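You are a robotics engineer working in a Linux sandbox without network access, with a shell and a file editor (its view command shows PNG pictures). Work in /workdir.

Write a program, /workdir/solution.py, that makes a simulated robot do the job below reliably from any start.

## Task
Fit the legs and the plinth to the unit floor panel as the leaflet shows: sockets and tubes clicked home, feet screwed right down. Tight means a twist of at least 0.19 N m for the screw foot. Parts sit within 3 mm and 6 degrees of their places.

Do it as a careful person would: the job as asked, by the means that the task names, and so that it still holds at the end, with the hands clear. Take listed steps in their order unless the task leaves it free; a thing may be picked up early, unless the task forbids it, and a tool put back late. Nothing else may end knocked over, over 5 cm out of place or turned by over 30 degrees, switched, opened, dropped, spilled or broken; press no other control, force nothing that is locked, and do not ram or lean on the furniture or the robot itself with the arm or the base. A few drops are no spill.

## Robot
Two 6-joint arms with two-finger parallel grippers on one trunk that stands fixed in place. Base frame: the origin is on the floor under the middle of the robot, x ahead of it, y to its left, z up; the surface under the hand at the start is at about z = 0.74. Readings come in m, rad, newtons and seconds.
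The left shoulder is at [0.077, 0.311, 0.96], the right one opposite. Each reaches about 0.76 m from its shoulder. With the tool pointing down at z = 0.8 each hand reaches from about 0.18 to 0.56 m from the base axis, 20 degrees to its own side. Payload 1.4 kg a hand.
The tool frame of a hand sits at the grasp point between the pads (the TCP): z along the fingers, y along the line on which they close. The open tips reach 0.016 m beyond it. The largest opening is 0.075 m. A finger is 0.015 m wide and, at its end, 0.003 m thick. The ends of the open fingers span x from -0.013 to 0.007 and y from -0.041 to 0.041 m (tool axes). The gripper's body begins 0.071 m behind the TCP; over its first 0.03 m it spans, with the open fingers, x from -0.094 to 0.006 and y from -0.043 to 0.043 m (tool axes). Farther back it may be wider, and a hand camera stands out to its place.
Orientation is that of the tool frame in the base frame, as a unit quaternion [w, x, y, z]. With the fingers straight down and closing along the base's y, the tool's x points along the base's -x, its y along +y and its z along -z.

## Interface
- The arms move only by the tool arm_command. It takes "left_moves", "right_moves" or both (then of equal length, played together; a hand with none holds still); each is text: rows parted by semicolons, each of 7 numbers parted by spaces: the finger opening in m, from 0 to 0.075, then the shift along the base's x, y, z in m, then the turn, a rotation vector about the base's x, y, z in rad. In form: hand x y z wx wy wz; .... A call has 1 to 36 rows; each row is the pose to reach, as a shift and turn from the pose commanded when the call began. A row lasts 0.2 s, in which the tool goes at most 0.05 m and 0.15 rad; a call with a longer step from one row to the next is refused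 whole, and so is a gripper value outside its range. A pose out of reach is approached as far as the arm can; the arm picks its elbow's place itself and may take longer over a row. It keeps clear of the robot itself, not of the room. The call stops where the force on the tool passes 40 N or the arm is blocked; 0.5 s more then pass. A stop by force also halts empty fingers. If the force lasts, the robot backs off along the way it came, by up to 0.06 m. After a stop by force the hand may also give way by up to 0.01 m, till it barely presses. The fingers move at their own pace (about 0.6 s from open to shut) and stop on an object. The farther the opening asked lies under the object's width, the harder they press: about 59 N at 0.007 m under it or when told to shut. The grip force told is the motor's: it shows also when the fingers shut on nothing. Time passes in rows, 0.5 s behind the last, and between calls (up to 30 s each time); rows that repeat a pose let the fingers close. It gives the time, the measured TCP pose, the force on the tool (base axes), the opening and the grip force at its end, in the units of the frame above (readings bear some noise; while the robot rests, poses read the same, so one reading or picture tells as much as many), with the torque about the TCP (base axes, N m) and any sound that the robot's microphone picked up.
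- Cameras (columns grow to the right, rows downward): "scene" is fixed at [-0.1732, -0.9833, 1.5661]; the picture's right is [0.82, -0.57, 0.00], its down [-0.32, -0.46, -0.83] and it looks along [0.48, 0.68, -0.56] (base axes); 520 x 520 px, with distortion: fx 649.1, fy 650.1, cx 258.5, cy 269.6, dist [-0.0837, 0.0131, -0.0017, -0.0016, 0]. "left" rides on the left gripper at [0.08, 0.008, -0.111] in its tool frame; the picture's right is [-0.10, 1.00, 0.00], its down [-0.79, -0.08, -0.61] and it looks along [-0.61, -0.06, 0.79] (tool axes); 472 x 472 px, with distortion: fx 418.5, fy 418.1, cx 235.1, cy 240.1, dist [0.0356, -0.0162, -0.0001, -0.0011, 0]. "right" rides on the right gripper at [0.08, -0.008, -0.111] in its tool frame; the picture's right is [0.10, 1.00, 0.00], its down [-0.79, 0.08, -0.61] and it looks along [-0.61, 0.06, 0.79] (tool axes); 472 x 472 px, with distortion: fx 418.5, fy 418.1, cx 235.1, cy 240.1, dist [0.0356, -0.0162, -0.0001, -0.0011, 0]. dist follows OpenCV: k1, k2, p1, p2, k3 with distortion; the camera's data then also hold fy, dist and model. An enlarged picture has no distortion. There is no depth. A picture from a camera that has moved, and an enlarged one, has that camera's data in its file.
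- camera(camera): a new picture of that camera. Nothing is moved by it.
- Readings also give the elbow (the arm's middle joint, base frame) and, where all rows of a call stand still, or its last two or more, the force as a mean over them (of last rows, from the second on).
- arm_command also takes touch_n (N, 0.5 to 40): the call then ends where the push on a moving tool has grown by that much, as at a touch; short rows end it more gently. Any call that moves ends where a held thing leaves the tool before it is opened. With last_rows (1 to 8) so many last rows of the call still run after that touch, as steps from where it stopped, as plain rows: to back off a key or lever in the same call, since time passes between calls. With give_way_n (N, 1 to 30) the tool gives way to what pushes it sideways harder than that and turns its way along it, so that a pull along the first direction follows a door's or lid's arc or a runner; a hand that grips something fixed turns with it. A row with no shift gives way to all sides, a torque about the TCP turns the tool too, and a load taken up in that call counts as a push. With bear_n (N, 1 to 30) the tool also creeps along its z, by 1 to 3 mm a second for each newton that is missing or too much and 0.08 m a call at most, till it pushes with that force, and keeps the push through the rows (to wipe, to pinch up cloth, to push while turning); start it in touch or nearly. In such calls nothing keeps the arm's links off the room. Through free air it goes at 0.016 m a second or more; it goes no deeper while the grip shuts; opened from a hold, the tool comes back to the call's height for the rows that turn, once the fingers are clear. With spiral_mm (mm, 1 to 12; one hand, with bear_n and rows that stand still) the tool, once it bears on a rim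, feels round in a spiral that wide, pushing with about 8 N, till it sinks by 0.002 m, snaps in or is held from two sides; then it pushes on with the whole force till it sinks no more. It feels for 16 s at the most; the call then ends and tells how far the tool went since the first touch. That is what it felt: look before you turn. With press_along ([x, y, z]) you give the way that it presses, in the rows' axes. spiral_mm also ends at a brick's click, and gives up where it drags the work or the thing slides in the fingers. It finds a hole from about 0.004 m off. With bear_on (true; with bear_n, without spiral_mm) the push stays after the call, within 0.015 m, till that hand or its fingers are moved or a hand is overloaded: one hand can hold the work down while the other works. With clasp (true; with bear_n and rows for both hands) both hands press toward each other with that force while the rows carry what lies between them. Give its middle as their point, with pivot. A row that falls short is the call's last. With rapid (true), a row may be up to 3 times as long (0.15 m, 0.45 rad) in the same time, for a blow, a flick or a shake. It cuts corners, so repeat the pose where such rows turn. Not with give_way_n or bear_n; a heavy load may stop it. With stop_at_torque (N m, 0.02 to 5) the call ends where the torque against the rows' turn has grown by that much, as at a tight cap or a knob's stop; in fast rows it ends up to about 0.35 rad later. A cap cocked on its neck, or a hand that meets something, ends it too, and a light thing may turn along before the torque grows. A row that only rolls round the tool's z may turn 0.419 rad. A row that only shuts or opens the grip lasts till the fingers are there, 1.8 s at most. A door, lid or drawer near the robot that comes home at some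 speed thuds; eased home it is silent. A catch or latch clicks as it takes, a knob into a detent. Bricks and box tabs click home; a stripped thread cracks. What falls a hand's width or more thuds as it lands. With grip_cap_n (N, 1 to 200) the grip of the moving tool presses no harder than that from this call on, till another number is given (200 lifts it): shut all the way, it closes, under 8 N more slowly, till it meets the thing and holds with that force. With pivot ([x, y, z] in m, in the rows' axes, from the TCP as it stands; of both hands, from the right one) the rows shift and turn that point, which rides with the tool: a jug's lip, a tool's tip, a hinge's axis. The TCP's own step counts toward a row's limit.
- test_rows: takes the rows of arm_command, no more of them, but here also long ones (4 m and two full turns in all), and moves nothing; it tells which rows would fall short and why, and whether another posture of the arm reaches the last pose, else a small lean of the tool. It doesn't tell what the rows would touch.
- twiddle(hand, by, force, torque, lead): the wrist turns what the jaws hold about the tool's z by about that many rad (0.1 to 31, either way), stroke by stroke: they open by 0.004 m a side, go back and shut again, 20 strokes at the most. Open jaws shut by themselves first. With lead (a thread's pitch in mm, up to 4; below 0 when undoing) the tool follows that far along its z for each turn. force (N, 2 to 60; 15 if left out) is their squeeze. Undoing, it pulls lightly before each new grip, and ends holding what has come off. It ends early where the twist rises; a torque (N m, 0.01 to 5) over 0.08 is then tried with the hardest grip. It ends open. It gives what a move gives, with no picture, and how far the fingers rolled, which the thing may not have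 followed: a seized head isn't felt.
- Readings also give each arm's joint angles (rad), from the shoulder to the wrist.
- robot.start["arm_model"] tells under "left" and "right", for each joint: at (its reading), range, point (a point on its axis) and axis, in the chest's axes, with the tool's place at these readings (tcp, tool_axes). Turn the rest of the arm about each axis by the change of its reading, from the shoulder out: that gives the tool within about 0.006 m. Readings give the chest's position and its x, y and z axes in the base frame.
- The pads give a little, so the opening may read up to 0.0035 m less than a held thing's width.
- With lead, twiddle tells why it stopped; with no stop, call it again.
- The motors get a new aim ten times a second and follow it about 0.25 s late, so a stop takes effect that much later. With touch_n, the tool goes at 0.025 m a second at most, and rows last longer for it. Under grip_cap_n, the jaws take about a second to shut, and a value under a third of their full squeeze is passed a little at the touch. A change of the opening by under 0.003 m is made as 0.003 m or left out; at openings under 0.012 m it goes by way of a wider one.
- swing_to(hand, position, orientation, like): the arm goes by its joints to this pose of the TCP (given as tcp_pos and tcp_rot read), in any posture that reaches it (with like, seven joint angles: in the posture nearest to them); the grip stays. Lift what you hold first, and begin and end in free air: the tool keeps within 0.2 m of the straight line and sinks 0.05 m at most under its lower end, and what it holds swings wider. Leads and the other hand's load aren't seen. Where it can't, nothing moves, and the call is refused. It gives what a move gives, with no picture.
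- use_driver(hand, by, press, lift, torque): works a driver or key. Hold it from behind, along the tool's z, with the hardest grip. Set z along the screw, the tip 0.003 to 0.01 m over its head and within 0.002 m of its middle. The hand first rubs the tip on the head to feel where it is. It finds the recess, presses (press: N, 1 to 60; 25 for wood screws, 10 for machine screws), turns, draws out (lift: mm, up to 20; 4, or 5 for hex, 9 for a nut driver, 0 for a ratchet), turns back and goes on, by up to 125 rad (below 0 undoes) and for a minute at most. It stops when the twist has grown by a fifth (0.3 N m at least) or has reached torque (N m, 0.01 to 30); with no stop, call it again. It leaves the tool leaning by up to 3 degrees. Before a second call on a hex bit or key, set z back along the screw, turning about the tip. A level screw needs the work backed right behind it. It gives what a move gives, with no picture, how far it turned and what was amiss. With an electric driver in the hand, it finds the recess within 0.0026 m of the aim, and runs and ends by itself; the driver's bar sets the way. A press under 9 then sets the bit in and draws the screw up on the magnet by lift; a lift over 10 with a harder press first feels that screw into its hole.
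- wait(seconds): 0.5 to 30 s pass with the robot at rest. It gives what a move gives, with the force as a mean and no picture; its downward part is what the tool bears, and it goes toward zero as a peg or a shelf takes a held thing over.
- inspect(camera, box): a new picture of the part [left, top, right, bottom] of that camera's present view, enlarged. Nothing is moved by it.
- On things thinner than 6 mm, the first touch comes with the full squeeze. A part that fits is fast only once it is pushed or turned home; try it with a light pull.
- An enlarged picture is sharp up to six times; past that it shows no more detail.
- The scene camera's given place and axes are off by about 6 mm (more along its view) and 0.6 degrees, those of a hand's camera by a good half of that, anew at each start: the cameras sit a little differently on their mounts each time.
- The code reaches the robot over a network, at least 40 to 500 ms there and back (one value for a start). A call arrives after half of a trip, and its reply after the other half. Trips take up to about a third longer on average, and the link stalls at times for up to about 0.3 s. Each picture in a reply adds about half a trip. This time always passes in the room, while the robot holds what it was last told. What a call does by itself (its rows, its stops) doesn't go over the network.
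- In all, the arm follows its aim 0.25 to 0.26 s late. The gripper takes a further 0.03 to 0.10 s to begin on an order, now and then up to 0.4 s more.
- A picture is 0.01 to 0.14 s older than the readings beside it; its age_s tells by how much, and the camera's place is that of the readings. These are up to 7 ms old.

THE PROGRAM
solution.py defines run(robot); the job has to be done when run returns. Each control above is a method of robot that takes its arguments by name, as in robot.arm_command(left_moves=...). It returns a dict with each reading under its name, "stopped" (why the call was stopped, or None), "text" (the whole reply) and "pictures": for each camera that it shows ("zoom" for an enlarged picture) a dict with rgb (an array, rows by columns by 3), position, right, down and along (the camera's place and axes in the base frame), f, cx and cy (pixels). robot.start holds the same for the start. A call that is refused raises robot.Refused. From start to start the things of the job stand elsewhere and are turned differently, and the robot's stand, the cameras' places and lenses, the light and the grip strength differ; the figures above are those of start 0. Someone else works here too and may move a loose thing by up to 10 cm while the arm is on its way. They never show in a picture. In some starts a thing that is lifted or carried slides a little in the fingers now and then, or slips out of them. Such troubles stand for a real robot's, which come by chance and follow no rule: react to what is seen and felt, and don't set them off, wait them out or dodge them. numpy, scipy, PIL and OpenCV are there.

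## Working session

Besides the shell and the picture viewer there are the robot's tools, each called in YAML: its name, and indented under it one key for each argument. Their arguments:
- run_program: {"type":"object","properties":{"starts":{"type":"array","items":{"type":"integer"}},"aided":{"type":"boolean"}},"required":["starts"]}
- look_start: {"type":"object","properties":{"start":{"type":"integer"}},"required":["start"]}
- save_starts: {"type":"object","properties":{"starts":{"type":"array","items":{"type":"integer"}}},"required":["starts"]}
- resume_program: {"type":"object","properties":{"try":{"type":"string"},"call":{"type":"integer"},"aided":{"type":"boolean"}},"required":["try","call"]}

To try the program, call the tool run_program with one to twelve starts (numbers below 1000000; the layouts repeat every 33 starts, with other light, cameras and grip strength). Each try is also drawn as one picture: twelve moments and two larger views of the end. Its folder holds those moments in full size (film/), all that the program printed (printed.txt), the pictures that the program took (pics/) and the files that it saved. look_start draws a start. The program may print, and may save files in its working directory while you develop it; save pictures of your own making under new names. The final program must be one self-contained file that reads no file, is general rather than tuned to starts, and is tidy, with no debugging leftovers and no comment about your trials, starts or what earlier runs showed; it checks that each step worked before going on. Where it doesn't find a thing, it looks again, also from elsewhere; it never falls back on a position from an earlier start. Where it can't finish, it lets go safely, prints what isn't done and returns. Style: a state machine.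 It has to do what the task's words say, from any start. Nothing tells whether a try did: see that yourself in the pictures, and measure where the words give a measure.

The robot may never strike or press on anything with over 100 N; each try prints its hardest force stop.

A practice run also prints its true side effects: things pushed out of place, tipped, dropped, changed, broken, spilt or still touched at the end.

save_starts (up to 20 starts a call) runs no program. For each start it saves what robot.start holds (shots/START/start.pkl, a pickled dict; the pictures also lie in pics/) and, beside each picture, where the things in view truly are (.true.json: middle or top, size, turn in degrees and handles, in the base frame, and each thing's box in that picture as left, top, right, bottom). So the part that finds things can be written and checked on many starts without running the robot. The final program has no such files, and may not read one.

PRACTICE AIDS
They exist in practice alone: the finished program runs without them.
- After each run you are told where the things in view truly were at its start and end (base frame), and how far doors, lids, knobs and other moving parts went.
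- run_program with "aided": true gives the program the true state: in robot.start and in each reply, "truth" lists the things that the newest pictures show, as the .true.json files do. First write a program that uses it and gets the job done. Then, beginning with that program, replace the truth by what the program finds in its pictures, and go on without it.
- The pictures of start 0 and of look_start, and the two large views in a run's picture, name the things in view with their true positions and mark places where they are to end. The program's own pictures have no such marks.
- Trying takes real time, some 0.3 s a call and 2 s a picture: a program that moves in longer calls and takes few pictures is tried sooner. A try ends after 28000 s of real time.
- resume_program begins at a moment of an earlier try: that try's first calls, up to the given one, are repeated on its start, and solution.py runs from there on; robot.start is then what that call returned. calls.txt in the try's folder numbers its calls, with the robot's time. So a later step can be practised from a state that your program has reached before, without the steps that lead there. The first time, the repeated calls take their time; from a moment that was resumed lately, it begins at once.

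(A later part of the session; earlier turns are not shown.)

```bash
cd /workdir; cp -r src src_057; cp solution.py /workdir/cache/solution_057.py; cat src/70_handling.py; cat src/50_planner.py; cat dev/build.sh; cat dev/harness.py
```

```text
# ---------------------------------------------------------------- taking and leaving a part

def relocate(rig, view, part):
    """Takes the part's pose from a close view."""
    others = in_front(rig.obstacles(part), view, part.middle)
    fit = best_fit([view], part.kind, part.pose, freedom(part, 0.004), others)
    if part.kind is CLIP:
        turned = [Fit([view], CLIP, fit.pose @ spin("z", turn * DEG), freedom(part, 0.004), (10, 6, 3, 2), others)
                  for turn in range(20, 360, 20)]
        fit = max([fit] + turned, key=lambda other: other.matched + 6 * (other is fit))
    say("  relocate", part.kind.name, (between(part.pose, fit.pose) * 1e3).round(0), fit.matched, round(fit.share, 2))  # dev
    keep("relocate", view, [Thing(part.kind, fit.pose)])  # dev
    if fit.share < (0.45 if part.kind.tone == "black" else 0.3):
        raise Setback(f"the {part.kind.name} is not where it was", part.middle)
    part.pose = fit.pose


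def sight_load(rig, arm):
    """Takes a picture, and from it how the load sits in the fingers."""
    view, load = rig.look(arm), arm.load
    others = [thing for thing in rig.things if thing.kind.tone == load.kind.tone]
    fit = best_fit([view], load.kind, view.tool @ load.pose, [0.002] * 3 + [0.02] * 3, others, origin(view.tool))
    say("  in hand", (between(view.tool @ load.pose, fit.pose) * 1e3).round(1), fit.matched, round(fit.share, 2))  # dev
    keep("hand", view, [Thing(load.kind, fit.pose)])  # dev
    if fit.share > 0.3:
        load.pose = inverse(view.tool) @ fit.pose
    return view


def reach_for(rig, arm, tool):
    """Lowers the open hand to the pose, where it may brush something."""
    above = way_out(tool, LIFT)[0]
    for _ in range(3):
        rig.slide(arm, above)
        rig.settle(arm, above, 0.003 + arm.vagueness)
        arm.push = np.zeros(6)
        rig.slide(arm, tool, step=0.007)
        rig.settle(arm, tool, 0.002 + 0.7 * arm.vagueness)
        say("  reach", (between(tool, arm.tool) * 1e3).round(1))  # dev
        if norm(origin(tool) - origin(arm.tool)) < 0.0045 + 0.5 * arm.vagueness:
            return
        rig.slide(arm, way_out(arm.tool, LIFT)[0], hold=0)
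        arm.push = None
    arm.failures.append(tool)
    raise Setback(f"something is in the {arm.name} hand's way", origin(tool))


def take(rig, move):
    """Picks the part up. Returns False, with the part left alone, if a close look calls for another plan."""
    arm, part = move.arm, move.part
    arm.opening = move.opening
    rig.travel(arm, arm.solve(way_out(part.pose @ move.grip, LIFT)[1])[0])
    view, planned = rig.look(arm), part.pose
    relocate(rig, view, part)
    change, tool = between(planned, part.pose), part.pose @ move.grip
    if (part.kind is TUBE and tell_ends(part, [view], rig.obstacles(part)) or norm(change[:3]) > 0.008
            or norm(change[3:]) > 12 * DEG or arm.solve(tool)[1] < 0.005):
        return False
    reach_for(rig, arm, tool)
    rig.set_jaws({arm: 0.0}, move.squeeze)
    say("  shut", round(arm.width, 4), (between(tool, arm.tool) * 1e3).round(1), arm.force)  # dev
    if not move.width - 0.006 < arm.width < move.width + 0.004:
        let_go(rig, arm, move.opening, LIFT)
        arm.failures.append(tool)
        raise Setback(f"the {part.kind.name} was missed", part.middle)
    aside = inverse(arm.tool) @ tool
    aside[1, 3] = 0.0
    rig.things.remove(part)
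    arm.load, arm.held_width, part.pose = part, arm.width, aside @ inverse(move.grip)
    risen = moved(arm.tool, (LIFT + 0.005) * UP)
    rig.slide(arm, risen, hold=0)
    arm.push = None
    rig.slide(arm, way_out(risen, 0)[1])
    sight_load(rig, arm)
    return True


def drag(rig, arm, start, end, opening):
    """Draws a thing along between or under the fingers."""
    arm.opening = opening
    above, out = way_out(start, LIFT)
    rig.travel(arm, arm.solve(out)[0])
    rig.slide(arm, above)
    rig.settle(arm, above, 0.003 + arm.vagueness)
    arm.push = np.zeros(6)
    rig.slide(arm, start, end, step=0.003)
    let_go(rig, arm, opening, LIFT)


def let_go(rig, arm, opening, rise):
    """Opens the fingers and draws the hand clear."""
    arm.load = None
    rig.set_jaws({arm: opening})
    risen, out = way_out(arm.tool, rise)
    rig.slide(arm, risen, hold=0)
    arm.push = None
    rig.slide(arm, out)


def best_tool(rig, arm, poses, rise, fussy):
    """The easiest tool pose that puts the load at one of the poses, turned about its axis if it is round; or None."""
    turns = YAWS[:1] if arm.load.kind is CLIP else spin("z", np.arange(0, 360, 5) * DEG)
    tools = (np.reshape(poses, (-1, 1, 4, 4)) @ turns @ inverse(arm.load.pose)).reshape(-1, 4, 4)
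    costs = effort(arm, tools, rise, rig.things, opening_for(arm.held_width), fussy, 0.2)
    return tools[np.argmin(costs)] if np.isfinite(costs).any() else None


def set_down(rig, arm, rest=None):
    """Leaves the load at a pose in which it rests; or else wherever and however that is easiest.

    If the fingers stand out below it, it is let go from a little higher.
    """
    part = arm.load
    anywhere = rests_at(part.kind, free_spots(rig.arms, rig.panel.pose, rig.things), (0,) + LEANING_RESTS[part.kind])
    for gap, rests in itertools.product((0, 0.004, 0.01), (rest, anywhere)):
        tool = None if rests is None else best_tool(rig, arm, shift(z=gap) @ np.reshape(rests, (-1, 4, 4)), LIFT, 1.0)
        if tool is not None:
            break
    else:
        raise Setback(f"no place for the {part.kind.name}")
    rest = moved(tool @ part.pose, -gap * UP)
    rig.travel(arm, arm.solve(way_out(tool, LIFT)[1])[0])
    sight_load(rig, arm)
    tool = moved(rest, gap * UP) @ inverse(part.pose)
    rig.slide(arm, moved(tool, LIFT * UP), moved(tool, 0.01 * UP))
    arm.push = np.zeros(6)
    rig.slide(arm, moved(tool, -0.004 * UP), step=0.004)
    say("  down", (between(tool, arm.tool) * 1e3).round(1), arm.force)  # dev
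    part.pose = moved(rest, (origin(arm.tool @ part.pose) - origin(rest)) * (1, 1, 0))
    if part.kind is FOOT and lean_of(rest) < 20 * DEG:
        part.pose = FOOT.resting(*origin(part.pose)[:2], place(rest, FOOT.corners)[:, 2].min())
    rig.things.append(part)
    let_go(rig, arm, opening_for(arm.held_width), LIFT)


def put_down_here(rig, arm):
    """Lowers the load onto whatever is below it, and lets go."""
    for _ in range(12):
        gap = clearance(arm, arm.joints, rig.obstacles(*rig.loose(PLINTH)), load=arm.load)
        if gap < 0.002 or rig.slide(arm, moved(arm.tool, -gap * UP), step=0.006)["stopped"]:
            break
    let_go(rig, arm, opening_for(arm.held_width), LIFT)
# ---------------------------------------------------------------- keeping clear

def hand_balls():
    """Balls that cover the shut fingers, the gripper and its camera: centres, radii, and the side each opens to."""
    back, across = grid([0, 0.08, 0.17, 0.28, 0.42, 0.58, 0.76, 0.93], [0, 0.5, 1])
    radius = 0.0018 + 0.007 * back
    finger = np.c_[0.006 - radius - across * (0.018 + 0.054 * back - 2 * radius), radius, 0.0142 - 0.085 * back, radius]
    flare = [(x, 0.008, z, 0.008) for x, z in ((-0.047, -0.038), (-0.058, -0.045), (-0.071, -0.051), (-0.084, -0.062))]
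    finger = np.vstack([finger, finger[back > 0.4] + np.outer(back[back > 0.4], (0, 0.01, 0, 0)), flare])
    x, y = grid([-0.08, -0.056, -0.032, -0.008], [-0.031, 0, 0.031])
    rest = np.vstack([np.c_[x, y, np.full(12, -0.086), np.full(12, 0.022)], (-0.044, 0, -0.125, 0.04),
                      (-0.044, 0, -0.165, 0.04), (0.092, 0.008, -0.126, 0.022), (0.092, -0.008, -0.126, 0.022),
                      (0.055, 0, -0.132, 0.012), (0.02, 0, -0.138, 0.012)])
    balls = np.vstack([finger, finger * (1, -1, 1, 1), rest])
    return balls[:, :3], balls[:, 3], np.repeat([1, -1, 0], [len(finger), len(finger), len(rest)])


BALLS, RADII, JAW_SIDES = hand_balls()


def arm_balls(links):
    """Centres of balls along the wrist and forearm."""
    elbow, joint, wrist = (origin(links[k]) for k in (2, 3, 4))
    motor = wrist + 0.06 * axis_of(links[3], "z")
    return np.stack([motor, joint, (2 * joint + elbow) / 3, (joint + 2 * elbow) / 3, elbow], -2)


def room_around(points, radii, things, floor=TABLE):
    """The least distance of each set of balls from the floor and the things; 0.05 at most."""
    least = np.minimum((points[..., 2] - radii).min(-1) - floor, 0.05)
    for thing in things:
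        near = norm(points - thing.middle) - radii < thing.kind.radius + least[..., None]
        if near.any():
            local = place(inverse(thing.pose), points[near])
            gaps = np.full(near.shape, np.inf)
            gaps[near] = np.min([piece.distance(local) for piece in thing.kind.pieces], 0)
            least = np.minimum(least, (gaps - radii).min(-1))
    return least


def balls_of(arm, joints, opening=None, load=None):
    """Centres and radii of balls that cover the arm and its load (a thing in the tool's frame)."""
    links = arm.links(joints)
    opening = np.asarray(arm.span if opening is None else opening)
    points = [place(links[-1], BALLS + opening[..., None, None] * np.outer(JAW_SIDES, (0, 0.5, 0))), arm_balls(links)]
    if load:
        points.append(place(links[-1] @ load.pose, load.kind.skin))
    points = np.concatenate(points, -2)
    return points, np.pad(np.append(RADII, [0.05] * 5), (0, points.shape[-2] - len(RADII) - 5))


def body_room(arm, joints, opening):
    """How far the arm's readings keep from the zone around the robot's body into which it won't be sent."""
    points, radii = balls_of(arm, joints - arm.bias(joints), opening)
    return room_around(points, radii + 0.021, [Thing(PLATFORM, shift())], 0)


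def clearance(arm, joints, things, opening=None, load=None):
    return np.minimum(room_around(*balls_of(arm, joints, opening, load), things), body_room(arm, joints, opening))


def arm_as_thing(arm, joints=None):
    """The arm and its load, with room to spare."""
    links = arm.links(arm.joints if joints is None else joints)
    hand = [(-0.02, 0, -0.04), (-0.04, 0, -0.13), (0.07, 0, -0.12)] + ([arm.load.middle] if arm.load else [])
    centres = np.vstack([place(links[-1], np.array(hand)), arm_balls(links)]) * 1000
    radii = [65] * 3 + [45] * (len(hand) - 3) + [65] * 5
    return Thing(Kind("arm", None, [Drum(r, z - r, z + r, x, y) for (x, y, z), r in zip(centres, radii)]), shift())


def hand_as_thing(arm):
    """The hand as another camera sees it."""
    gap = 500 * arm.span
    fingers = [Piece((-11 - 55 * back, 7), (side * gap, side * (gap + 4 + 24 * back)), (16 - 87 * back, 34 - 87 * back))
               for back in (0.2, 0.4, 0.6, 0.8, 1.0) for side in (1, -1)]
    body = [Piece((-94, 8), (-48, 48), (-104, -69)), Drum(42, -220, -100, x=-44), Piece((0, 114), (-28, 28), (-148, -104))]
    return Thing(Kind("hand", None, fingers + body), arm.tool)


def joint_line(arm, corners, step=0.04):
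    """Joint angles along straight pieces between the corners, without the first."""
    path = []
    for start, end in zip(corners[:-1], corners[1:]):
        tools = arm.forward(np.linspace(start, end, 6))
        steps = between(tools[:-1], tools[1:])
        count = int(5 * max(norm(steps[:, :3]).max(), 0.33 * norm(steps[:, 3:]).max()) / step) + 1
        path.append(np.linspace(start, end, count + 1)[1:])
    return np.vstack(path)


def route(arm, goal, things, detours=0, margin=0.018):
    """A path of joint angles to the goal that keeps clear of the things, or None. So many detours are drawn by lot."""
    start = arm.joints
    ends = clearance(arm, np.array([start, goal]), things, load=arm.load)
    places = origin(arm.forward(np.array([start, goal])))

    def is_clear(corners):
        path = joint_line(arm, corners, 0.012)
        away = norm(origin(arm.forward(path))[:, None] - places)
        needed = np.minimum(margin, (ends - 0.002 + 0.15 * away).min(1))
        return np.all(clearance(arm, path, things, load=arm.load) > needed)

    def raised(joints, by):
        """The hand that much higher, drawn in and tilted as far as it takes."""
        tool, outward = arm.forward(joints), spin("z", joints[0])
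        for inward, tilt in sorted(itertools.product((0, 0.03, 0.07, 0.14), np.arange(0, 0.9, 0.15)),
                                   key=lambda pair: pair[0] + pair[1] / 4):
            twist = np.r_[by * UP - inward * axis_of(outward, "x"), -tilt * axis_of(outward, "y")]
            found, room = arm.solve(twisted(tool, twist, origin(tool)))
            if room > 0.05:
                return found
        return joints

    if is_clear([start, goal]):
        return joint_line(arm, [start, goal])
    rises = (0, 0.04, 0.08, 0.13, 0.19, 0.26)
    tops = [[raised(end, by) if by else end for by in rises] for end in (start, goal)]
    for i, j in sorted(itertools.product(range(len(rises)), repeat=2), key=sum)[1:]:
        if is_clear([start, tops[0][i], tops[1][j], goal]):
            return joint_line(arm, [start, tops[0][i], tops[1][j], goal])
    for _ in range(detours):
        i, j = CHANCE.integers(0, 4, 2)
        via = np.clip((tops[0][4] + tops[1][4]) / 2 + CHANCE.normal(0, 0.35, 6), 0.7 * LOWEST, 0.9 * HIGHEST)
        if is_clear([start, tops[0][i], via, tops[1][j], goal]):
            return joint_line(arm, [start, tops[0][i], via, tops[1][j], goal])
    return None


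def viewpoints(arm, points, distances, things, count=1500, pixel=(0.0, -0.15), margin=0.03):
    """Free postures, drawn by lot, whose hand camera looks at one of the points."""
    aims = np.atleast_2d(points)[CHANCE.integers(0, len(np.atleast_2d(points)), count)]
    bearing = np.arctan2(aims[:, 1] - arm.base[1], aims[:, 0] - arm.base[0])
    tools = (pointing(bearing + CHANCE.uniform(-0.9, 0.9, count), CHANCE.uniform(-0.5, 0.7, count))
             @ spin("z", CHANCE.uniform(-1.3, 1.3, count)))
    cameras = tools @ arm.mount
    sights = cameras[:, :3, :3] @ np.append(pixel, 1)
    tools = moved(tools, aims - sights * CHANCE.uniform(*distances, (count, 1)) - origin(cameras))
    joints, room = arm.solve(tools)
    apart = np.minimum(*(norm((origin(poses) - arm.base)[:, :2]) for poses in (tools, tools @ arm.mount)))
    joints = joints[(room > 0.08) & (apart > 0.13) & (np.abs(joints[:, 0]) < 1.45)]
    return joints[clearance(arm, joints, things, load=arm.load) > margin]
#!/bin/bash
# usage: build.sh final | build.sh [experiment.py ...]   (env CK=checkpoint, STOP=python expr)
cd /workdir
if [ "$1" = final ]; then python3 - <<'P'
import glob
t='\n\n'.join(open(f).read() for f in sorted(glob.glob('src/*.py')))
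open('solution.py','w').write(''.join(l for l in t.splitlines(True) if not l.rstrip().endswith('# dev')))
P
else (for f in src/*.py; do cat $f; echo; done; cat dev/harness.py; echo "CK='$CK'; STOP='''${STOP:-False}'''; KEEP=${KEEP:-True}"; for f in "$@"; do cat dev/$f; done) > solution.py; fi
python3 -m py_compile solution.py

# ================================================================ DEV HARNESS
import pickle, time, os, sys, traceback
np.set_printoptions(precision=4, suppress=True, linewidth=170)
class Spy:
    def __init__(s, robot):
        s.r = robot; s.start = robot.start; s.Refused = robot.Refused; s.log = []; s.truth = robot.start.get('truth'); s.clock = robot.start.get('clock', 0); s.n0 = 0; s.pics = 0
    def __getattr__(s, name):
        if name.startswith('__'): raise AttributeError(name)
        def call(**kw):
            r = getattr(s.r, name)(**kw)
            d = {k: v for k, v in r.items() if k != 'pictures'}
            s.log.append((name, kw, d)); s.clock = r.get('clock', s.clock); s.reply = r
            if r.get('truth'): s.truth = r['truth']
            if r.get('stopped') or 'out of reach' in r['text'] or 'heard' in r['text']:
                say('  !', name, r.get('stopped'), '|', ' '.join(l for l in r['text'].split('\n') if not l.startswith(('left_', 'right_', 'chest', 'clock', 'left joints', 'right joints')))[:300])
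            return r
        return call
    @property
    def n(s): return s.n0 + len(s.log)
SPY = None
def say(*a):
    if SPY is None: return print(*a)
    line = f'[{SPY.n} {SPY.clock:.0f}s] ' + ' '.join(f'{x:.4f}' if isinstance(x, (float, np.floating)) else str(x) for x in a)
    with open('trace.txt', 'a') as f: f.write(line + '\n')
class Pk(pickle.Pickler):
    def persistent_id(s, o):
        if isinstance(o, Spy): return ('spy',)
        if isinstance(o, np.ndarray) and o.dtype == np.uint8 and o.size > 1e5:
            import hashlib; h = hashlib.md5(o.tobytes()).hexdigest(); f = f'/workdir/cache/{h}.png'
            if not os.path.exists(f): cv2.imwrite(f, o)
            return ('im', f)
        if isinstance(o, type) and o.__name__ in globals() and globals()[o.__name__] is o: return ('g', o.__name__)
        if isinstance(o, Kind):
            for k, v in globals().items():
                if v is o: return ('g', k)
class Un(pickle.Unpickler):
    def persistent_load(s, p): return SPY if p[0] == 'spy' else cv2.imread(p[1], -1) if p[0] == 'im' else globals().get(p[1], Drum)
def dump(o, name):
    with open(name, 'wb') as f: Pk(f).dump(o)
def undump(name):
    with open(name, 'rb') as f: return Un(f).load()
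def dev_run(robot, body):
    global SPY
    SPY = Spy(robot); t = time.process_time()
    try: body(SPY)
    except Exception: say(traceback.format_exc()); print(traceback.format_exc()[-600:])
    finally:
        pickle.dump(SPY.log, open('log.pkl', 'wb')); say('cpu', time.process_time() - t)
def true_things(truth, name): return [t for t in truth if name in t['name']]
HOLDER_ = HOLDER
def things_from_truth(truth, panel):
    tp = true_things(truth, 'panel')[0]
    M = panel @ inverse(shift(*tp['centre'][:2], 0.758) @ spin('z', tp['yaw'] * DEG)); out = []
    for t in truth:
        kind = {'leg socket': SOCKET, 'leg tube': TUBE, 'screw foot': FOOT, 'plinth clip': CLIP, 'short navy plinth': PLINTH, 'leg parts holder': HOLDER_}.get(t['name'])
        if kind is None: continue
        T = M @ shift(*t['centre']) @ spin('z', t['yaw'] * DEG) @ spin('y', t['tilt'] * DEG) @ shift(*-kind.middle)
        out.append(Thing(kind, T))
    return out

KEEP = False
def keep(name, view, things):
    if SPY is not None and KEEP: dump((view, things), f'v_{SPY.n:04d}_{name}.pkl')
def verdict(rig, arm, part):
    if not SPY.truth: return
    rig.look(arm); tp = true_things(SPY.truth, 'panel')
    if tp: SPY.tp = tp[0]
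    tp = getattr(SPY, 'tp', None)
    if tp is None: return
    P = shift(*tp['centre'][:2], 0.758) @ spin('z', tp['yaw'] * DEG); want = place(inverse(rig.panel.pose), part.middle[None])[0]
    c = [(norm(place(inverse(P), np.array([t['centre']]))[0] - want), t) for t in SPY.truth if part.kind.name in t['name']]
    if c:
        t = min(c, key=lambda a: a[0])[1]; say('  TRUE', t['name'], ((place(inverse(P), np.array([t['centre']]))[0] - want) * 1e3).round(1), 'yaw', round(t['yaw'] - tp['yaw']), 'tilt', t['tilt'], 'panel', tp['centre'][:2], tp['yaw'])
def truly(carry, label):
    if not SPY.truth: return
    seen = []
    for arm in carry.rig.arms:
        carry.rig.look(arm); seen += SPY.truth
    tp = (true_things(seen, 'panel') or [SPY.tp])[0]; P = inverse(shift(*tp['centre'][:2], 0.758) @ spin('z', tp['yaw'] * DEG))
    at = lambda t: place(P, np.array([t['centre']]))[0] * 1e3
    out = {('clip', int(at(t)[0] > 0)) if 'clip' in t['name'] else ('a', 0): t for t in true_things(seen, 'plinth') if 'stand' not in t['name']}
    say('  TRULY', label, *[f"| clip{k[1]} z{at(t)[2]-32:.0f} yaw {t['yaw']-tp['yaw']:.0f} tilt {t['tilt']}" if k[0] == 'clip' else f"{(at(t)-(0,95.3,60)).round(1)} tilt {t['tilt']}" for k, t in sorted(out.items(), key=lambda a: a[0])])
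def describe(c):
    sk = lambda g: f"{np.degrees(np.arcsin(abs(g[0,1]))):.0f}"
    return ' | '.join(f"{a.name} x{g[0][0,3]:.2f} h{g[0][2,3]:.3f} t{lean_of(g[0]@spin('x',np.pi))/DEG:.0f} m{sk(g[0])}>{sk(g[-1])} blind{blindness(a,g[-1]):.1f}" for a, (_, g, _) in c.holds.items()) + f' cost {c.cost:.1f} z{c.way[0,2,3]:.2f} {"final" if c.final else "rest"}'
def job_body(robot):
    if CK:
        mine = os.path.basename(os.getcwd()).split('_')[1]
        job, robot.n0 = undump('/workdir/runs/' + [c for c in CK.split() if mine + '/' in c][0])
        job.setbacks = dict.fromkeys(STEPS, 0); job.plans = dict.fromkeys(STEPS, 0); job.nudges = 0
    else: job = Job(robot)
    job_loop(job, robot)
def job_loop(job, robot):
    while job.state != 'done':
        if job.state in ('choose', 'survey', 'recover', 'hang_plinth', 'check_plinth'): dump((job, robot.n), f'ck_{robot.n:04d}_{job.state}.pkl')
        if eval(STOP): break
        job.advance()
def run(robot): dev_run(robot, job_body)
```

```bash
cd /workdir; cat src/60_rig.py src/45_finding.py; cat /tmp/t3.py; cat dev/lib.py
```

```text
# ---------------------------------------------------------------- moving and looking

class Rig:
    """Both arms with their cameras, and what is known of the things around them."""

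    def __init__(self, robot):
        self.robot = robot
        self.arms = [Arm(name, robot.start) for name in ("right", "left")]
        self.casts = {"right": 0.3, "left": 0.3}
        self.frames = {name: picture["rgb"].shape[:2] for name, picture in robot.start["pictures"].items()}
        self.latest = {}
        self.panel, self.clicks = None, 0
        self.things = [Thing(PLATFORM, shift())]

    def other(self, arm):
        return self.arms[1 - self.arms.index(arm)]

    def obstacles(self, *left_out):
        return [thing for thing in self.things if thing not in left_out]

    def loose(self, kind):
        return [thing for thing in self.things if thing.kind is kind and thing.seat is None]

    def fitted(self, kind=None, hole=None):
        return [thing for thing in self.things if thing.seat and kind in (None, thing.kind) and hole in (None, thing.seat[1])]

    def seat(self, kind, hole):
        return self.panel.pose @ (PLINTH_SEAT if kind is PLINTH else shift(*HOLES[hole] + SEATS[kind][0] * UP))

    def place_panel(self, pose):
        """Takes a new pose of the panel, and with it of all that is fitted to it."""
        change = shift(*origin(pose)[:2], self.panel.pose[2, 3]) @ spin("z", heading(pose)) @ inverse(self.panel.pose)
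        for thing in [self.panel] + self.fitted():
            thing.pose = change @ thing.pose

    def resting(self, arm):
        return np.array([0.45 * arm.side, -0.2, 0.25, 1.35, 0, 0])

    def park(self, arm):
        if np.abs(arm.joints - self.resting(arm)).max() > 0.2:
            self.travel(arm, self.resting(arm), hold=0, alone=False)

    def move(self, paths, hold=2, **options):
        reply = drive(self.robot, paths, hold, **options)
        self.clicks += "snap" in reply["text"] or "click" in reply["text"]
        for arm in paths:
            if arm.load and arm.width < arm.held_width - 0.005:
                where, arm.load = origin(arm.tool), None
                raise Setback(f"a part slipped out of the {arm.name} hand", where)
        return reply

    def slide(self, arm, *tools, step=0.012, hold=2):
        """Goes straight from pose to pose."""
        path = np.vstack([glide(start, end, step) for start, end in zip((arm.tool,) + tools, tools)])
        return self.move({arm: arm.solve(path)[0]}, hold)

    def back_off(self, arm):
        """Draws the hand away from what it is close to."""
        arm.push = None
        tools = way_out(arm.tool, LIFT)
        if clearance(arm, arm.joints, self.things, load=arm.load) < 0.015 and arm.solve(np.array(tools))[1].min() > 0:
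            self.slide(arm, *tools)

    def set_jaws(self, openings, squeeze=FIRM):
        for arm, opening in openings.items():
            arm.opening = opening
        reply = self.robot.arm_command(**{arm.name + "_moves": as_rows(arm.opening, np.zeros((1, 6))) for arm in openings},
                                       grip_cap_n=int(squeeze))
        for arm in openings:
            arm.note(reply)

    def travel(self, arm, goal, hold=2, alone=True):
        """Goes to the joint angles through free air, slowly at the end so that no joint coasts."""
        if alone:
            self.park(self.other(arm))
        for _ in range(4):
            path = route(arm, goal, self.things + [arm_as_thing(self.other(arm))], 100)
            if path is None:
                self.back_off(arm)
                continue
            last_step = goal - np.vstack([arm.joints, path])[-2]
            if not self.move({arm: np.vstack([path[:-1], goal - np.outer((0.45, 0.15, 0), last_step)])}, hold)["stopped"]:
                return
        raise Setback(f"no free way for the {arm.name} arm")

    def settle(self, arm, tool, within=0.0007):
        """Nudges the arm until the tool is at the pose."""
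        for _ in range(3):
            miss = between(arm.tool, tool)
            if norm(miss[:3]) < within and norm(miss[3:]) < 12 * within:
                break
            self.move({arm: arm.solve(tool)[0]})

    def look(self, arm, at=None, field=0.14):
        """A picture by the arm's camera; or an enlarged one that spans so wide a field at a point."""
        box = np.array([0, 0, *self.frames[arm.name][::-1]])
        if at is not None:
            whole = self.latest[arm.name]
            seen = place(inverse(arm.tool @ arm.mount), at[None])[0]
            half = np.clip(whole.focal * field / 2 / seen[2], 45, box[2] / 2)
            middle = np.clip(whole.centre + whole.focal * seen[:2] / seen[2], half, box[2:] - half)
            box = np.r_[middle - half, middle + half].round()
        picture = self.robot.inspect(camera=arm.name, box=[int(edge) for edge in box])["pictures"]["zoom"]
        view = View(picture, arm, self.casts[arm.name])
        if at is None:
            self.latest[arm.name] = view
        else:
            view.white = whole.white
        return view

    def can_travel(self, arm, goal):
        return route(arm, goal, self.things + [arm_as_thing(self.other(arm))]) is not None

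    def tour(self, arm, postures):
        """A picture from each posture to which there is a way, nearest first."""
        postures, views = list(postures), []
        while postures:
            self.park(self.other(arm))
            goal = postures.pop(int(np.argmin([norm(joints - arm.joints) for joints in postures])))
            if self.can_travel(arm, goal):
                self.travel(arm, goal)
                views.append(self.look(arm))
        return views

    def peer(self, points, distances, facing=np.zeros(3)):
        """A picture by a free hand that shows as many of the points as can be, and looks about the given way."""
        options = []
        for arm in (arm for arm in self.arms if not arm.load):
            other = self.other(arm)
            things = self.things + [arm_as_thing(other, None if other.load else self.resting(other))]
            solid = [thing for thing in self.things if thing.kind.tone in ("black", "navy")] + things[-1:]
            for joints in viewpoints(arm, points, distances, things, 4000, margin=0.015)[:120]:
                camera = arm.forward(joints) @ arm.mount
                merit = (self.latest[arm.name].would_show(camera, points, solid).mean() - 0.02 * norm(joints - arm.joints)
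                         + 0.6 * unit(points.mean(0) - origin(camera)) @ facing)
                options.append((merit, arm, joints))
        for _, arm, joints in sorted(options, key=lambda option: -option[0])[:20]:
            if not self.other(arm).load:
                self.park(self.other(arm))
            if self.can_travel(arm, joints):
                self.travel(arm, joints, alone=False)
                return self.look(arm)
        raise Setback("no place to look from")

    def sweep(self, arm):
        """Pictures of the table ahead of the arm, from heights that are safe whatever stands there."""
        postures = []
        for bearing, out in itertools.product((-40, -10, 20), (0.24, 0.4)):
            tools = (shift(*arm.base[:2], 0.955) @ spin("z", bearing * DEG * arm.side) @ shift(out)
                     @ pointing(0, np.arange(-0.4, 0.5, 0.05)))
            joints, room = arm.solve(tools)
            postures.append(joints[np.argmax(room > 0.08)])
        return self.tour(arm, postures)

    def cover(self, points, views, times, arms, worth=0.015, farthest=0.55):
        """More pictures, until each of the points has been seen from so many sides, or no picture is worth while."""
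        options = [(view.arm, None, view.pose, view) for view in views]
        for arm in arms:
            sample = self.latest[arm.name]
            near = points[norm(points - arm.base) < 0.85]
            postures = viewpoints(arm, near, (0.22, farthest - 0.05), self.things, margin=0.015)[:250] if len(near) else []
            options += [(arm, joints, arm.forward(joints) @ arm.mount, sample) for joints in postures]
        rays = np.array([points - origin(pose) for _, _, pose, _ in options])
        solid = [thing for thing in self.things if thing.kind in (PLINTH, TUBE)]
        seen = np.array([sample.would_show(pose, points, solid) for _, _, pose, sample in options]) & (norm(rays) < farthest)
        rays, fresh, counts, chosen = rays / norm(rays)[..., None], seen.copy(), np.zeros(len(points)), []
        for turn in range(len(views) + 20):
            gains = fresh @ np.maximum(times - counts, 0)
            best = turn if turn < len(views) else int(np.argmax(gains))
            if turn >= len(views):
                if gains[best] <= worth * len(points):
                    break
                chosen.append(options[best])
            counts += fresh[best]
            fresh &= ~(seen[best] & (np.sum(rays * rays[best], -1) > np.cos(15 * DEG)))
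        return [view for arm in arms for view in self.tour(arm, [joints for own, joints, _, _ in chosen if own is arm])]

    def find_panel(self, arms):
        """Takes the panel's pose afresh from wide views."""
        half, views = PANEL.pieces[0].half[:2], []
        table = Map(0.004, TABLE + 0.018, origin(self.panel.pose), (0.33, 0.33))
        for around, turn, times, least in ((0.0, 40, 1, 0.78), (0.0, 40, 2, 0.7), (0.1, 80, 2, 0.45)):
            points = np.column_stack(grid(*np.linspace(-half - around, half + around, 6).T, [0]))
            views += self.cover(place(self.panel.pose, points), views, times, arms, 0.08)
            rough = table.match(table.wood(views), half, heading(self.panel.pose) + np.arange(-turn, turn + 1, 2) * DEG)[1]
            options = []
            for start, favour in ((self.panel.pose, 0.05), (moved(rough, table.height * UP), 0)):
                legs = [Thing(part.kind, start @ inverse(self.panel.pose) @ part.pose) for part in self.fitted()]
                found = Thing(PANEL, Fit(views, PANEL, start, [0.01, 0.01, 0, 0, 0, 0.04], (16, 10, 6, 4, 3), legs).pose)
                options.append((agreement(found, views, legs) + favour, found))
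            quality, found = max(options, key=lambda option: option[0])
            say("  find_panel", len(views), (between(self.panel.pose, found.pose) * 1e3).round(1), [round(option[0], 2) for option in options])  # dev
            for view in views: keep(f"wide{views.index(view)}", view, [found])  # dev
            if quality > least:
                return self.place_panel(found.pose)
        raise Setback("the panel is not in sight")

    def balance(self, name, views):
        self.casts[name] = colour_cast(views)
        for view in views:
            view.cast = self.casts[name]
# ---------------------------------------------------------------- finding the loose things

SEARCHES = {"navy": (0.007, (0.06,), [PLINTH]), "black": (0.0025, (0.018, 0.07), [SOCKET, TUBE, FOOT]),
            "grey": (0.002, (0.011,), [CLIP])}
CLIP_HOLE = Kind("hole", None, [Drum(15, 14, 16)])


def find_boards(views, area, panel):
    """The wooden holders beside the panel, as boxes."""
    table = Map(0.004, TABLE + 0.02, *area)
    beside = PANEL.pieces[0].distance(place(inverse(panel), table.points)) > 0.008
    wood = cv2.morphologyEx((beside & (table.wood(views) > 0.2)).astype(np.uint8), cv2.MORPH_OPEN, np.ones((3, 3)))
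    boards = []
    for contour in cv2.findContours(wood, cv2.RETR_EXTERNAL, cv2.CHAIN_APPROX_SIMPLE)[0]:
        (column, row), (wide, long), angle = cv2.minAreaRect(contour)
        x, y = 500 * table.cell * (np.array([long, wide]) + 1)
        pose = shift(table.xs[0] + row * table.cell, table.ys[0] + column * table.cell, TABLE + 0.022) @ spin("z", -angle * DEG)
        if x * y > 400 and max(x, y) < 120 and pose[0, 3] < panel[0, 3] + 0.28:
            if min(x, y) > 55:
                boards.append(Thing(HOLDER, Fit(views, HOLDER, pose, [0.005, 0.005, 0, 0, 0, 0.03], (10, 6, 4, 3)).pose))
            else:
                boards.append(Thing(Kind("stand", "wood", [Piece((-x, x), (-y, y), (-22, 11))]), pose))
    return boards


def past_edge(board, point):
    """How far outside the board's top the point lies, seen from above."""
    return np.max(np.abs(place(inverse(board.pose), point[None])[0, :2]) - board.kind.pieces[0].half[:2])


def in_front(things, view, point):
    """The things that may hide the point in the view or be taken for what stands there."""
    eye = origin(view.pose)
    before = point + (eye - point) * 0.03 / max(eye[2] - TABLE, 0.03)
    return [thing for thing in things if thing.kind.tone in ("black", "grey") or thing.kind is PLATFORM
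            or thing.kind is PLINTH and norm(thing.middle - eye) < norm(point - eye) + 0.05
            or thing.kind.tone == "wood" and 0.015 < past_edge(thing, point) and past_edge(thing, before) < 0.015]


def spots_of(tone, views, area, things):
    """Points at which most views show that tone, the clearest first."""
    cell, heights, _ = SEARCHES[tone]
    spots = []
    for height in heights:
        table, total, count = Map(1.6 * cell, TABLE + height, *area), 0.0, 1.0
        for view in views:
            rgb, seen = table.lay(view, in_front(things, view, origin(view.pose)))
            weight = seen * np.minimum(0.45 / norm(table.points - origin(view.pose)), 1.3) ** 3
            total, count = total + weight * view.evidence(rgb, tone), count + weight
        votes = (total / count).astype(np.float32)
        votes = cv2.GaussianBlur(np.maximum(votes, 0), (0, 0), 3.5 if tone == "grey" else 2)
        peaks = (votes == cv2.dilate(votes, np.ones((11, 11)))) & (votes > (0.3 if tone == "black" else 0.08))
        spots += list(zip(votes[peaks], table.points[peaks]))
    return [point for _, point in sorted(spots, key=lambda spot: -spot[0])]


def best_views(views, points, things, count=5):
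    """The nearest views that show most of the points, from different sides."""
    solid, middle = [thing for thing in things if thing.kind is PLINTH], points.mean(0)
    shares = [view.would_show(view.pose, points, solid).mean() for view in views]
    chosen, rays = [], []
    for share, view in sorted(zip(shares, views), key=lambda pair: norm(middle - origin(pair[1].pose)) - 0.5 * pair[0]):
        ray = (middle - origin(view.pose)) / norm(middle - origin(view.pose))
        if len(chosen) < count and share > 0.4 and all(ray @ other < np.cos(8 * DEG) for other in rays):
            chosen, rays = chosen + [view], rays + [ray]
    return chosen


def floors_at(point, things):
    """The heights of what a thing near the point may lie on: the table, or the top of a board."""
    floors, inside = [], False
    for board in (thing for thing in things if thing.kind.tone == "wood"):
        beyond = past_edge(board, point)
        floors, inside = floors + [board.pose[2, 3]] * int(beyond < 0.01), inside or beyond < -0.02
    return floors + [TABLE] * (not inside)


def guesses(kind, point, floors):
    """The ways in which a thing of that kind may lie at the point, each as a list of its turns."""
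    for floor, tilt in itertools.product(floors, kind.rests):
        turns = {PLINTH: range(-150, 30, 5), CLIP: range(0, 360, 15)}.get(kind, [0])
        if tilt % 180:
            turns = range(0, 180, 12) if kind is TUBE else range(0, 360, 20)
        yield [Thing(kind, kind.resting(*point[:2], floor, turn * DEG, tilt * DEG)) for turn in turns]
        if floor > TABLE and not tilt and kind in (SOCKET, FOOT):
            yield [Thing(kind, kind.resting(*point[:2], floor - 2 * kind.pieces[0].half[2]))]


def freedom(thing, far=0.01):
    """How far a thing that lies still may be off its pose, for a Fit."""
    turns = thing.kind.tone != "black" or 0.2 < lean_of(thing.pose) < np.pi - 0.2
    return [far, far, far / 5 * (thing.kind is not TUBE), 0.015, 0.015, 0.12 * turns]


def agreement(thing, views, things, unseen=0.0):
    """The share of a thing's outline that lies on edges in the views, each of which may be a little off.

    unseen: the share that is presumed where the views show next to nothing of it.
    """
    fits = [Fit([view], thing.kind, thing.pose, [0.004, 0.004, 0.002] + [0.01] * 3, (14, 8, 4, 3),
                in_front(things, view, thing.middle)) for view in views]
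    shown = sum(fit.shown for fit in fits)
    return (sum(fit.matched for fit in fits) + unseen * max(80 - shown, 0)) / max(shown, 80)


def identify(tone, point, views, things):
    """The thing of that tone at the point, and how well it agrees with the views."""
    cell, _, kinds = SEARCHES[tone]
    views = best_views(views, point + cell * np.array(list(itertools.product((-6, 6), (-14, 0, 14), (0,)))), things)
    patch, layers = Map(cell, point[2], point, (48 * cell,) * 2), []
    for view in views:
        rgb, seen = patch.lay(view, in_front(things, view, point))
        layers.append(np.pad(seen * view.evidence(rgb, tone), 14).astype(np.float32))
    leeway = np.ones((2 * round(0.005 / cell) + 1,) * 2)

    def matched(guess):
        scores = 0.0
        for view, layer in zip(views, layers):
            stencil = patch.shadow(view, [guess]).astype(np.float32)
            if guess.kind is CLIP:
                stencil *= 1 - patch.shadow(view, [Thing(CLIP_HOLE, guess.pose)])
            slant = (view.pose[2, 3] - point[2]) / norm(origin(view.pose) - point)
            own = slant * cv2.matchTemplate(layer, stencil, cv2.TM_CCORR)
            scores = scores + 0.2 * own + 0.8 * cv2.dilate(own, leeway)
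        by = (np.array(np.unravel_index(np.argmax(scores), scores.shape)) - 14) * cell
        return scores.max(), Thing(guess.kind, moved(guess.pose, (*by, 0)))

    ranked = []
    for kind in kinds * (len(views) > 1):
        for turns in guesses(kind, point, floors_at(point, things)):
            ranked += sorted(map(matched, turns), key=lambda entry: -entry[0])[:1 + (len(kinds) == 1)]
    ranked.sort(key=lambda entry: -entry[0])
    best = (0.0, None)
    for score, thing in ranked[:5]:
        if score > max(0.85 * ranked[0][0], 30):
            near = [other for other in things if other.kind.tone == "black" and norm(other.middle - point) < 0.2]
            reaches = (40, 30, 20, 14, 10, 6) if thing.kind is PLINTH else (10, 6)
            thing.pose = Fit(views, thing.kind, thing.pose, freedom(thing, 4 * cell), reaches, near).pose
            best = max(best, (agreement(thing, views, things) * score / ranked[0][0], thing), key=lambda b: b[0])
    return best


def overlaps(thing, things):
    points = place(thing.pose, np.array([piece.centre for piece in thing.kind.looks[0].pieces]))
    return any(piece.distance(place(inverse(other.pose), points)).min() < 0.006
               for other in things if other.kind.tone in ("black", "grey", "navy") for piece in other.kind.pieces)


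def find_things(views, area, known, wanted, former, doubtful):
    """The things in an area (middle and half size) beside the known ones; wanted: at most so many of each kind.

    Of the former things, those that still show in their places are kept; one at the doubtful point must show clearly.
    """
    found = []

    def lacking(kind):
        return wanted[kind] > sum(thing.kind is kind for thing in found)

    def admit(quality, thing, least):
        if quality > least and lacking(thing.kind) and not overlaps(thing, known + found):
            found.append(thing)

    qualities = [agreement(thing, best_views(views, place(thing.pose, thing.kind.skin), known), known, 0.4)
                 * (0.6 if doubtful is not None and norm(thing.middle - doubtful) < 0.04 else 1) for thing in former]
    say("  former", [(thing.kind.name, round(q, 2)) for q, thing in zip(qualities, former)])  # dev
    for quality, thing in zip(qualities, former):
        admit(quality, thing, 0.55)
    for tone, (_, _, kinds) in SEARCHES.items():
        for least in (0.75, 0.6, 0.3 if tone == "navy" else 0.42):
            for point in spots_of(tone, views, area, known + found)[:24] if any(map(lacking, kinds)) else ():
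                if any(map(lacking, kinds)) and not overlaps(Thing(CLIP_HOLE, shift(*point - 0.015 * UP)), known + found):
                    admit(*identify(tone, point, views, known + found), least)
    for quality, thing in zip(qualities, former):
        admit(quality, thing, 0.22)
    return found


def tell_ends(tube, views, things):
    """Votes on which end of the tube is the open one, dark inside. Returns whether its pose had to be reversed."""
    inside = 0.004 * np.column_stack(grid(range(-2, 3), range(-2, 3), [0]))
    for view, (sign, length) in itertools.product(views, ((1, 0.1), (-1, 0.0))):
        end = origin(tube.pose @ shift(z=length))
        ray = origin(view.pose) - end
        facing = sign * ray @ axis_of(tube.pose, "z") / norm(ray)
        if facing > 0.3 and view.would_show(view.pose, end[None], things)[0]:
            fit = Fit([view], TUBE, tube.pose, [0.004, 0.004, 0.002, 0.02, 0.02, 0.02], (14, 8, 4, 2))
            light = view.tones(view.sample(view.project(place(fit.pose @ shift(z=length), inside))[None]))[0]
            darkness = np.clip((0.13 - np.percentile(light, 30)) / 0.04, -0.5, 1)
            tube.vote += sign * darkness * facing / norm(ray) * (fit.share > 0.5)
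    say("  ends", tube.middle.round(2), round(tube.vote, 1))  # dev
    reversed_ = tube.vote < 0
    if reversed_:
        tube.pose, tube.vote = tube.pose @ shift(z=0.1) @ spin("x", np.pi), -tube.vote
    return reversed_
exec(open('/workdir/dev/brk.py').read().split("if __name__")[0])
def say(*a): pass
job=last_choose('049_start35'); rig=job.rig; arm=rig.arms[1]; print(arm.base, origin(rig.panel.pose), TABLE)
grips,widths,sq=GRIPS[FOOT]
for x in np.arange(0.72,0.83,0.01):
    part=Thing(FOOT,FOOT.resting(x,0.326,TABLE)); out=[]
    for things in ([],[t for t in rig.things if t.kind is ROOM]):
        c=effort(arm,part.pose@grips,LIFT,things+[part],widths+0.008,1.0,0.3)
        out+=[np.isfinite(c[:,sq==FIRM]).sum(),np.isfinite(c[:,sq!=FIRM]).sum(), plan_drag([arm],[part],things,pawings) is not None]
    print(round(x,3),*out)
# max tip reach
for roll in (0,90,180):
  for t in (50,60,70,80,88):
    xs=np.arange(0.7,0.9,0.002)
    T=shift(xs,0.31,TABLE+0.035)@pointing(0,t*DEG)@spin('z',roll*DEG)@shift(z=-0.016)
    j,r=arm.solve(T); ok=r>0.01
    print(roll,t,xs[ok].max().round(3), clearance(arm,j[ok][-1],[],0.0).round(3))
import glob
for _f in sorted(glob.glob('/workdir/src/*.py'))+['/workdir/dev/harness.py']: exec(compile(open(_f).read(),_f,'exec'))
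def overlay(view,things,scale=1.0,colour=(0,255,0),hand=False,im=None):
    if im is None: im=cv2.resize(view.rgb[:,:,::-1],None,fx=scale,fy=scale,interpolation=cv2.INTER_CUBIC).copy()
    for t in things:
        if t.kind.tone is None or (t.middle-origin(view.pose))@axis_of(view.pose,'z')<.03: continue
        X,n,_=view.outline(t.kind,t.pose)
        if len(X):
            for u in (view.project(place(t.pose,X))+.5)*scale-.5:
                if np.abs(u).max()<5000: cv2.circle(im,tuple(np.round(u*4).astype(int).tolist()),3,colour,-1,cv2.LINE_AA,2)
    if hand:
        for c in cv2.findContours(view.hidden(margin=0),cv2.RETR_LIST,cv2.CHAIN_APPROX_SIMPLE)[0]: cv2.polylines(im,[((c+.5)*scale).astype(np.int32)],True,(0,0,255),1)
    return im
def sheet(ims,cols=4,out='/tmp/a.png'):
    h,w=ims[0].shape[:2]; ims=[cv2.resize(i,(w,h),interpolation=cv2.INTER_AREA) for i in ims]; ims+=[np.zeros_like(ims[0])]*(-len(ims)%cols)
    cv2.imwrite(out,np.vstack([np.hstack(ims[i:i+cols]) for i in range(0,len(ims),cols)]))
```

```bash
cd /workdir; cat dev/brk.py | head -30; cat runs/057_start200/printed.txt; cat runs/057_start210/printed.txt; dev/build.sh
```

```text
exec(open('/workdir/dev/lib.py').read())
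def last_choose(d):
    cks=sorted(glob.glob(f'/workdir/runs/{d}/ck_*choose*'))
    for c in cks:
        job=undump(c)[0]
        if job.undone() and job.undone()[0][0] is PLINTH:
            [a.__dict__.setdefault("failures",[]) for a in job.rig.arms]; return job
if __name__=='__main__':
  for d in sys.argv[1:]:
    rig=last_choose(d).rig; P=rig.loose(PLINTH)[0].pose; things=[t for t in rig.things if t.kind is not PLINTH]
    print(d,origin(P).round(3),round(heading(P)/DEG))
    for by in (0,0.02,0.04,0.06):
        Q=P@shift(y=-by); out=[]
        for arm in rig.arms:
            yaws,tilts=np.meshgrid(np.arange(-40,41,10),np.arange(40,90,5),indexing='ij')
            G=shift(-arm.side*0.105,-0.008,0.042)@pointing((90+yaws)*DEG,tilts*DEG)@shift(0.003,0,-0.014)
            c=effort(arm,Q@G,0.0,things,0.03,0,0.6)
            out.append({int(y):tilts[0][np.isfinite(r)].tolist()[::max(1,np.isfinite(r).sum()-1)] for y,r in zip(yaws[:,0],c) if np.isfinite(r).any()})
        cc=Carry(rig,Q,rig.seat(PLINTH,0),True)
        print('  ',by,*out,describe(cc) if cc.cost<np.inf else None,sep='\n       ')
take: the foot is not where it was
choose: no foot can be brought to its seat
choose: no foot can be brought to its seat
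choose: no foot can be brought to its seat
choose: no foot can be brought to its seat
choose: no foot can be brought to its seat
choose: no foot can be brought to its seat
choose: no foot can be brought to its seat
choose: no foot can be brought to its seat
not done: foot 4, plinth 1
take: the foot is not where it was
choose: no foot is in sight
take: a part slipped out of the left hand
choose: no foot can be brought to its seat
choose: no foot can be brought to its seat
choose: no foot can be brought to its seat
choose: no foot can be brought to its seat
choose: no foot can be brought to its seat
choose: no foot can be brought to its seat
choose: no foot can be brought to its seat
not done: foot 4, plinth 1
```

run_program:
  starts: [200,210]
  aided: true

```text
start 200: the program ran to its end; ended at 1909 s after 943 calls; force stops 0; side effects: none; picture: runs/058_start200/film.png
truly, at the start (base frame, m): unit floor panel middle [0.495, 0.05, 0.749], turned -90.0 degrees; plinth clip middle [0.351, 0.493, 0.748], turned -27.0 degrees; plinth clip middle [0.492, -0.366, 0.748], turned -157.0 degrees; short navy plinth middle [0.692, 0.115, 0.805], turned -89.0 degrees; leg socket middle [0.475, 0.351, 0.768], turned -87.0 degrees; leg tube middle [0.357, 0.264, 0.756], turned 76.0 degrees; screw foot middle [0.708, 0.34, 0.76], turned 44.0 degrees; leg socket middle [0.481, -0.171, 0.768], turned -90.0 degrees; leg tube middle [0.379, -0.176, 0.756], turned 178.0 degrees; screw foot middle [0.306, 0.072, 0.76], turned -133.0 degrees; leg socket middle [0.48, 0.263, 0.768], turned -87.0 degrees; leg tube middle [0.386, 0.366, 0.79], turned -65.0 degrees; screw foot middle [0.46, 0.47, 0.76], turned -161.0 degrees; leg socket middle [0.481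, -0.259, 0.768], turned -90.0 degrees; leg tube middle [0.386, -0.257, 0.756], turned -17.0 degrees; screw foot middle [0.654, -0.192, 0.76], turned -68.0 degrees
truly, at the end (base frame, m): unit floor panel middle [0.485, 0.044, 0.749], turned -96.0 degrees; plinth clip middle [0.555, 0.142, 0.79], turned -98.0 degrees; plinth clip middle [0.533, -0.067, 0.79], turned -98.0 degrees; short navy plinth middle [0.579, 0.033, 0.818], turned -96.0 degrees; leg socket middle [0.42, 0.155, 0.764], turned -125.0 degrees; leg tube middle [0.521, -0.065, 0.813], turned -46.0 degrees; screw foot middle [0.4, -0.054, 0.867], turned 12.0 degrees; leg socket middle [0.521, -0.065, 0.764], turned -91.0 degrees; leg tube middle [0.42, 0.155, 0.813], turned -144.0 degrees; screw foot middle [0.521, -0.065, 0.867], turned -175.0 degrees; leg socket middle [0.542, 0.144, 0.764], turned -98.0 degrees; leg tube middle [0.542, 0.144, 0.813], turned 147.0 degrees; screw foot middle [0.542, 0.144, 0.867], turned 155.0 degrees; leg socket middle [0.4, -0.054, 0.764], turned -62.0 degrees; leg tube middle [0.4, -0.054, 0.813], turned -68.0 degrees; screw foot middle [0.42, 0.155, 0.867], turned -30.0 degrees
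legs and plinth are fitted

start 210: the program ran to its end; ended at 2587 s after 1242 calls; force stops 0; side effects: none; picture: runs/058_start210/film.png
truly, at the start (base frame, m): unit floor panel middle [0.463, -0.045, 0.749], turned -6.0 degrees; plinth clip middle [0.351, 0.398, 0.748], turned 27.0 degrees; plinth clip middle [0.496, -0.476, 0.748], turned 151.0 degrees; short navy plinth middle [0.672, -0.074, 0.805], turned -89.0 degrees; leg socket middle [0.495, 0.256, 0.768], turned -90.0 degrees; leg tube middle [0.366, 0.152, 0.756], turned 124.0 degrees; screw foot middle [0.442, 0.369, 0.76], turned 0.0 degrees; leg socket middle [0.481, -0.271, 0.768], turned -90.0 degrees; leg tube middle [0.388, -0.239, 0.756], turned -125.0 degrees; screw foot middle [0.569, -0.271, 0.766], turned -90.0 degrees; leg socket middle [0.494, 0.168, 0.768], turned -90.0 degrees; leg tube middle [0.383, 0.228, 0.756], turned 134.0 degrees; screw foot middle [0.738, 0.128, 0.76], turned 101.0 degrees; leg socket middle [0.378, -0.428, 0.758], turned -111.0 degrees; leg tube middle [0.386, -0.332, 0.79], turned -79.0 degrees; screw foot middle [0.681, -0.316, 0.76], turned 20.0 degrees
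truly, at the end (base frame, m): unit floor panel middle [0.461, -0.05, 0.749], turned -10.0 degrees; plinth clip middle [0.574, -0.008, 0.79], turned -9.0 degrees; short navy plinth middle [0.477, 0.045, 0.818], turned -10.0 degrees; leg socket middle [0.345, -0.106, 0.764], turned -135.0 degrees; leg tube middle [0.552, -0.141, 0.813], turned 46.0 degrees; leg socket middle [0.573, -0.021, 0.764], turned -66.0 degrees; leg tube middle [0.573, -0.021, 0.813], turned -145.0 degrees; leg socket middle [0.552, -0.141, 0.764], turned -127.0 degrees; leg tube middle [0.345, -0.106, 0.813], turned 151.0 degrees; screw foot middle [0.552, -0.141, 0.867], turned 169.0 degrees; screw foot middle [0.573, -0.021, 0.867], turned 50.0 degrees; leg parts holder middle [0.525, -0.315, 0.751], turned -90.0 degrees; leg parts holder middle [0.538, 0.212, 0.751], turned -91.0 degrees
take: the foot is not where it was
check_plinth: the plinth is not at its seat with its pins in the eyes
legs and plinth are fitted
```

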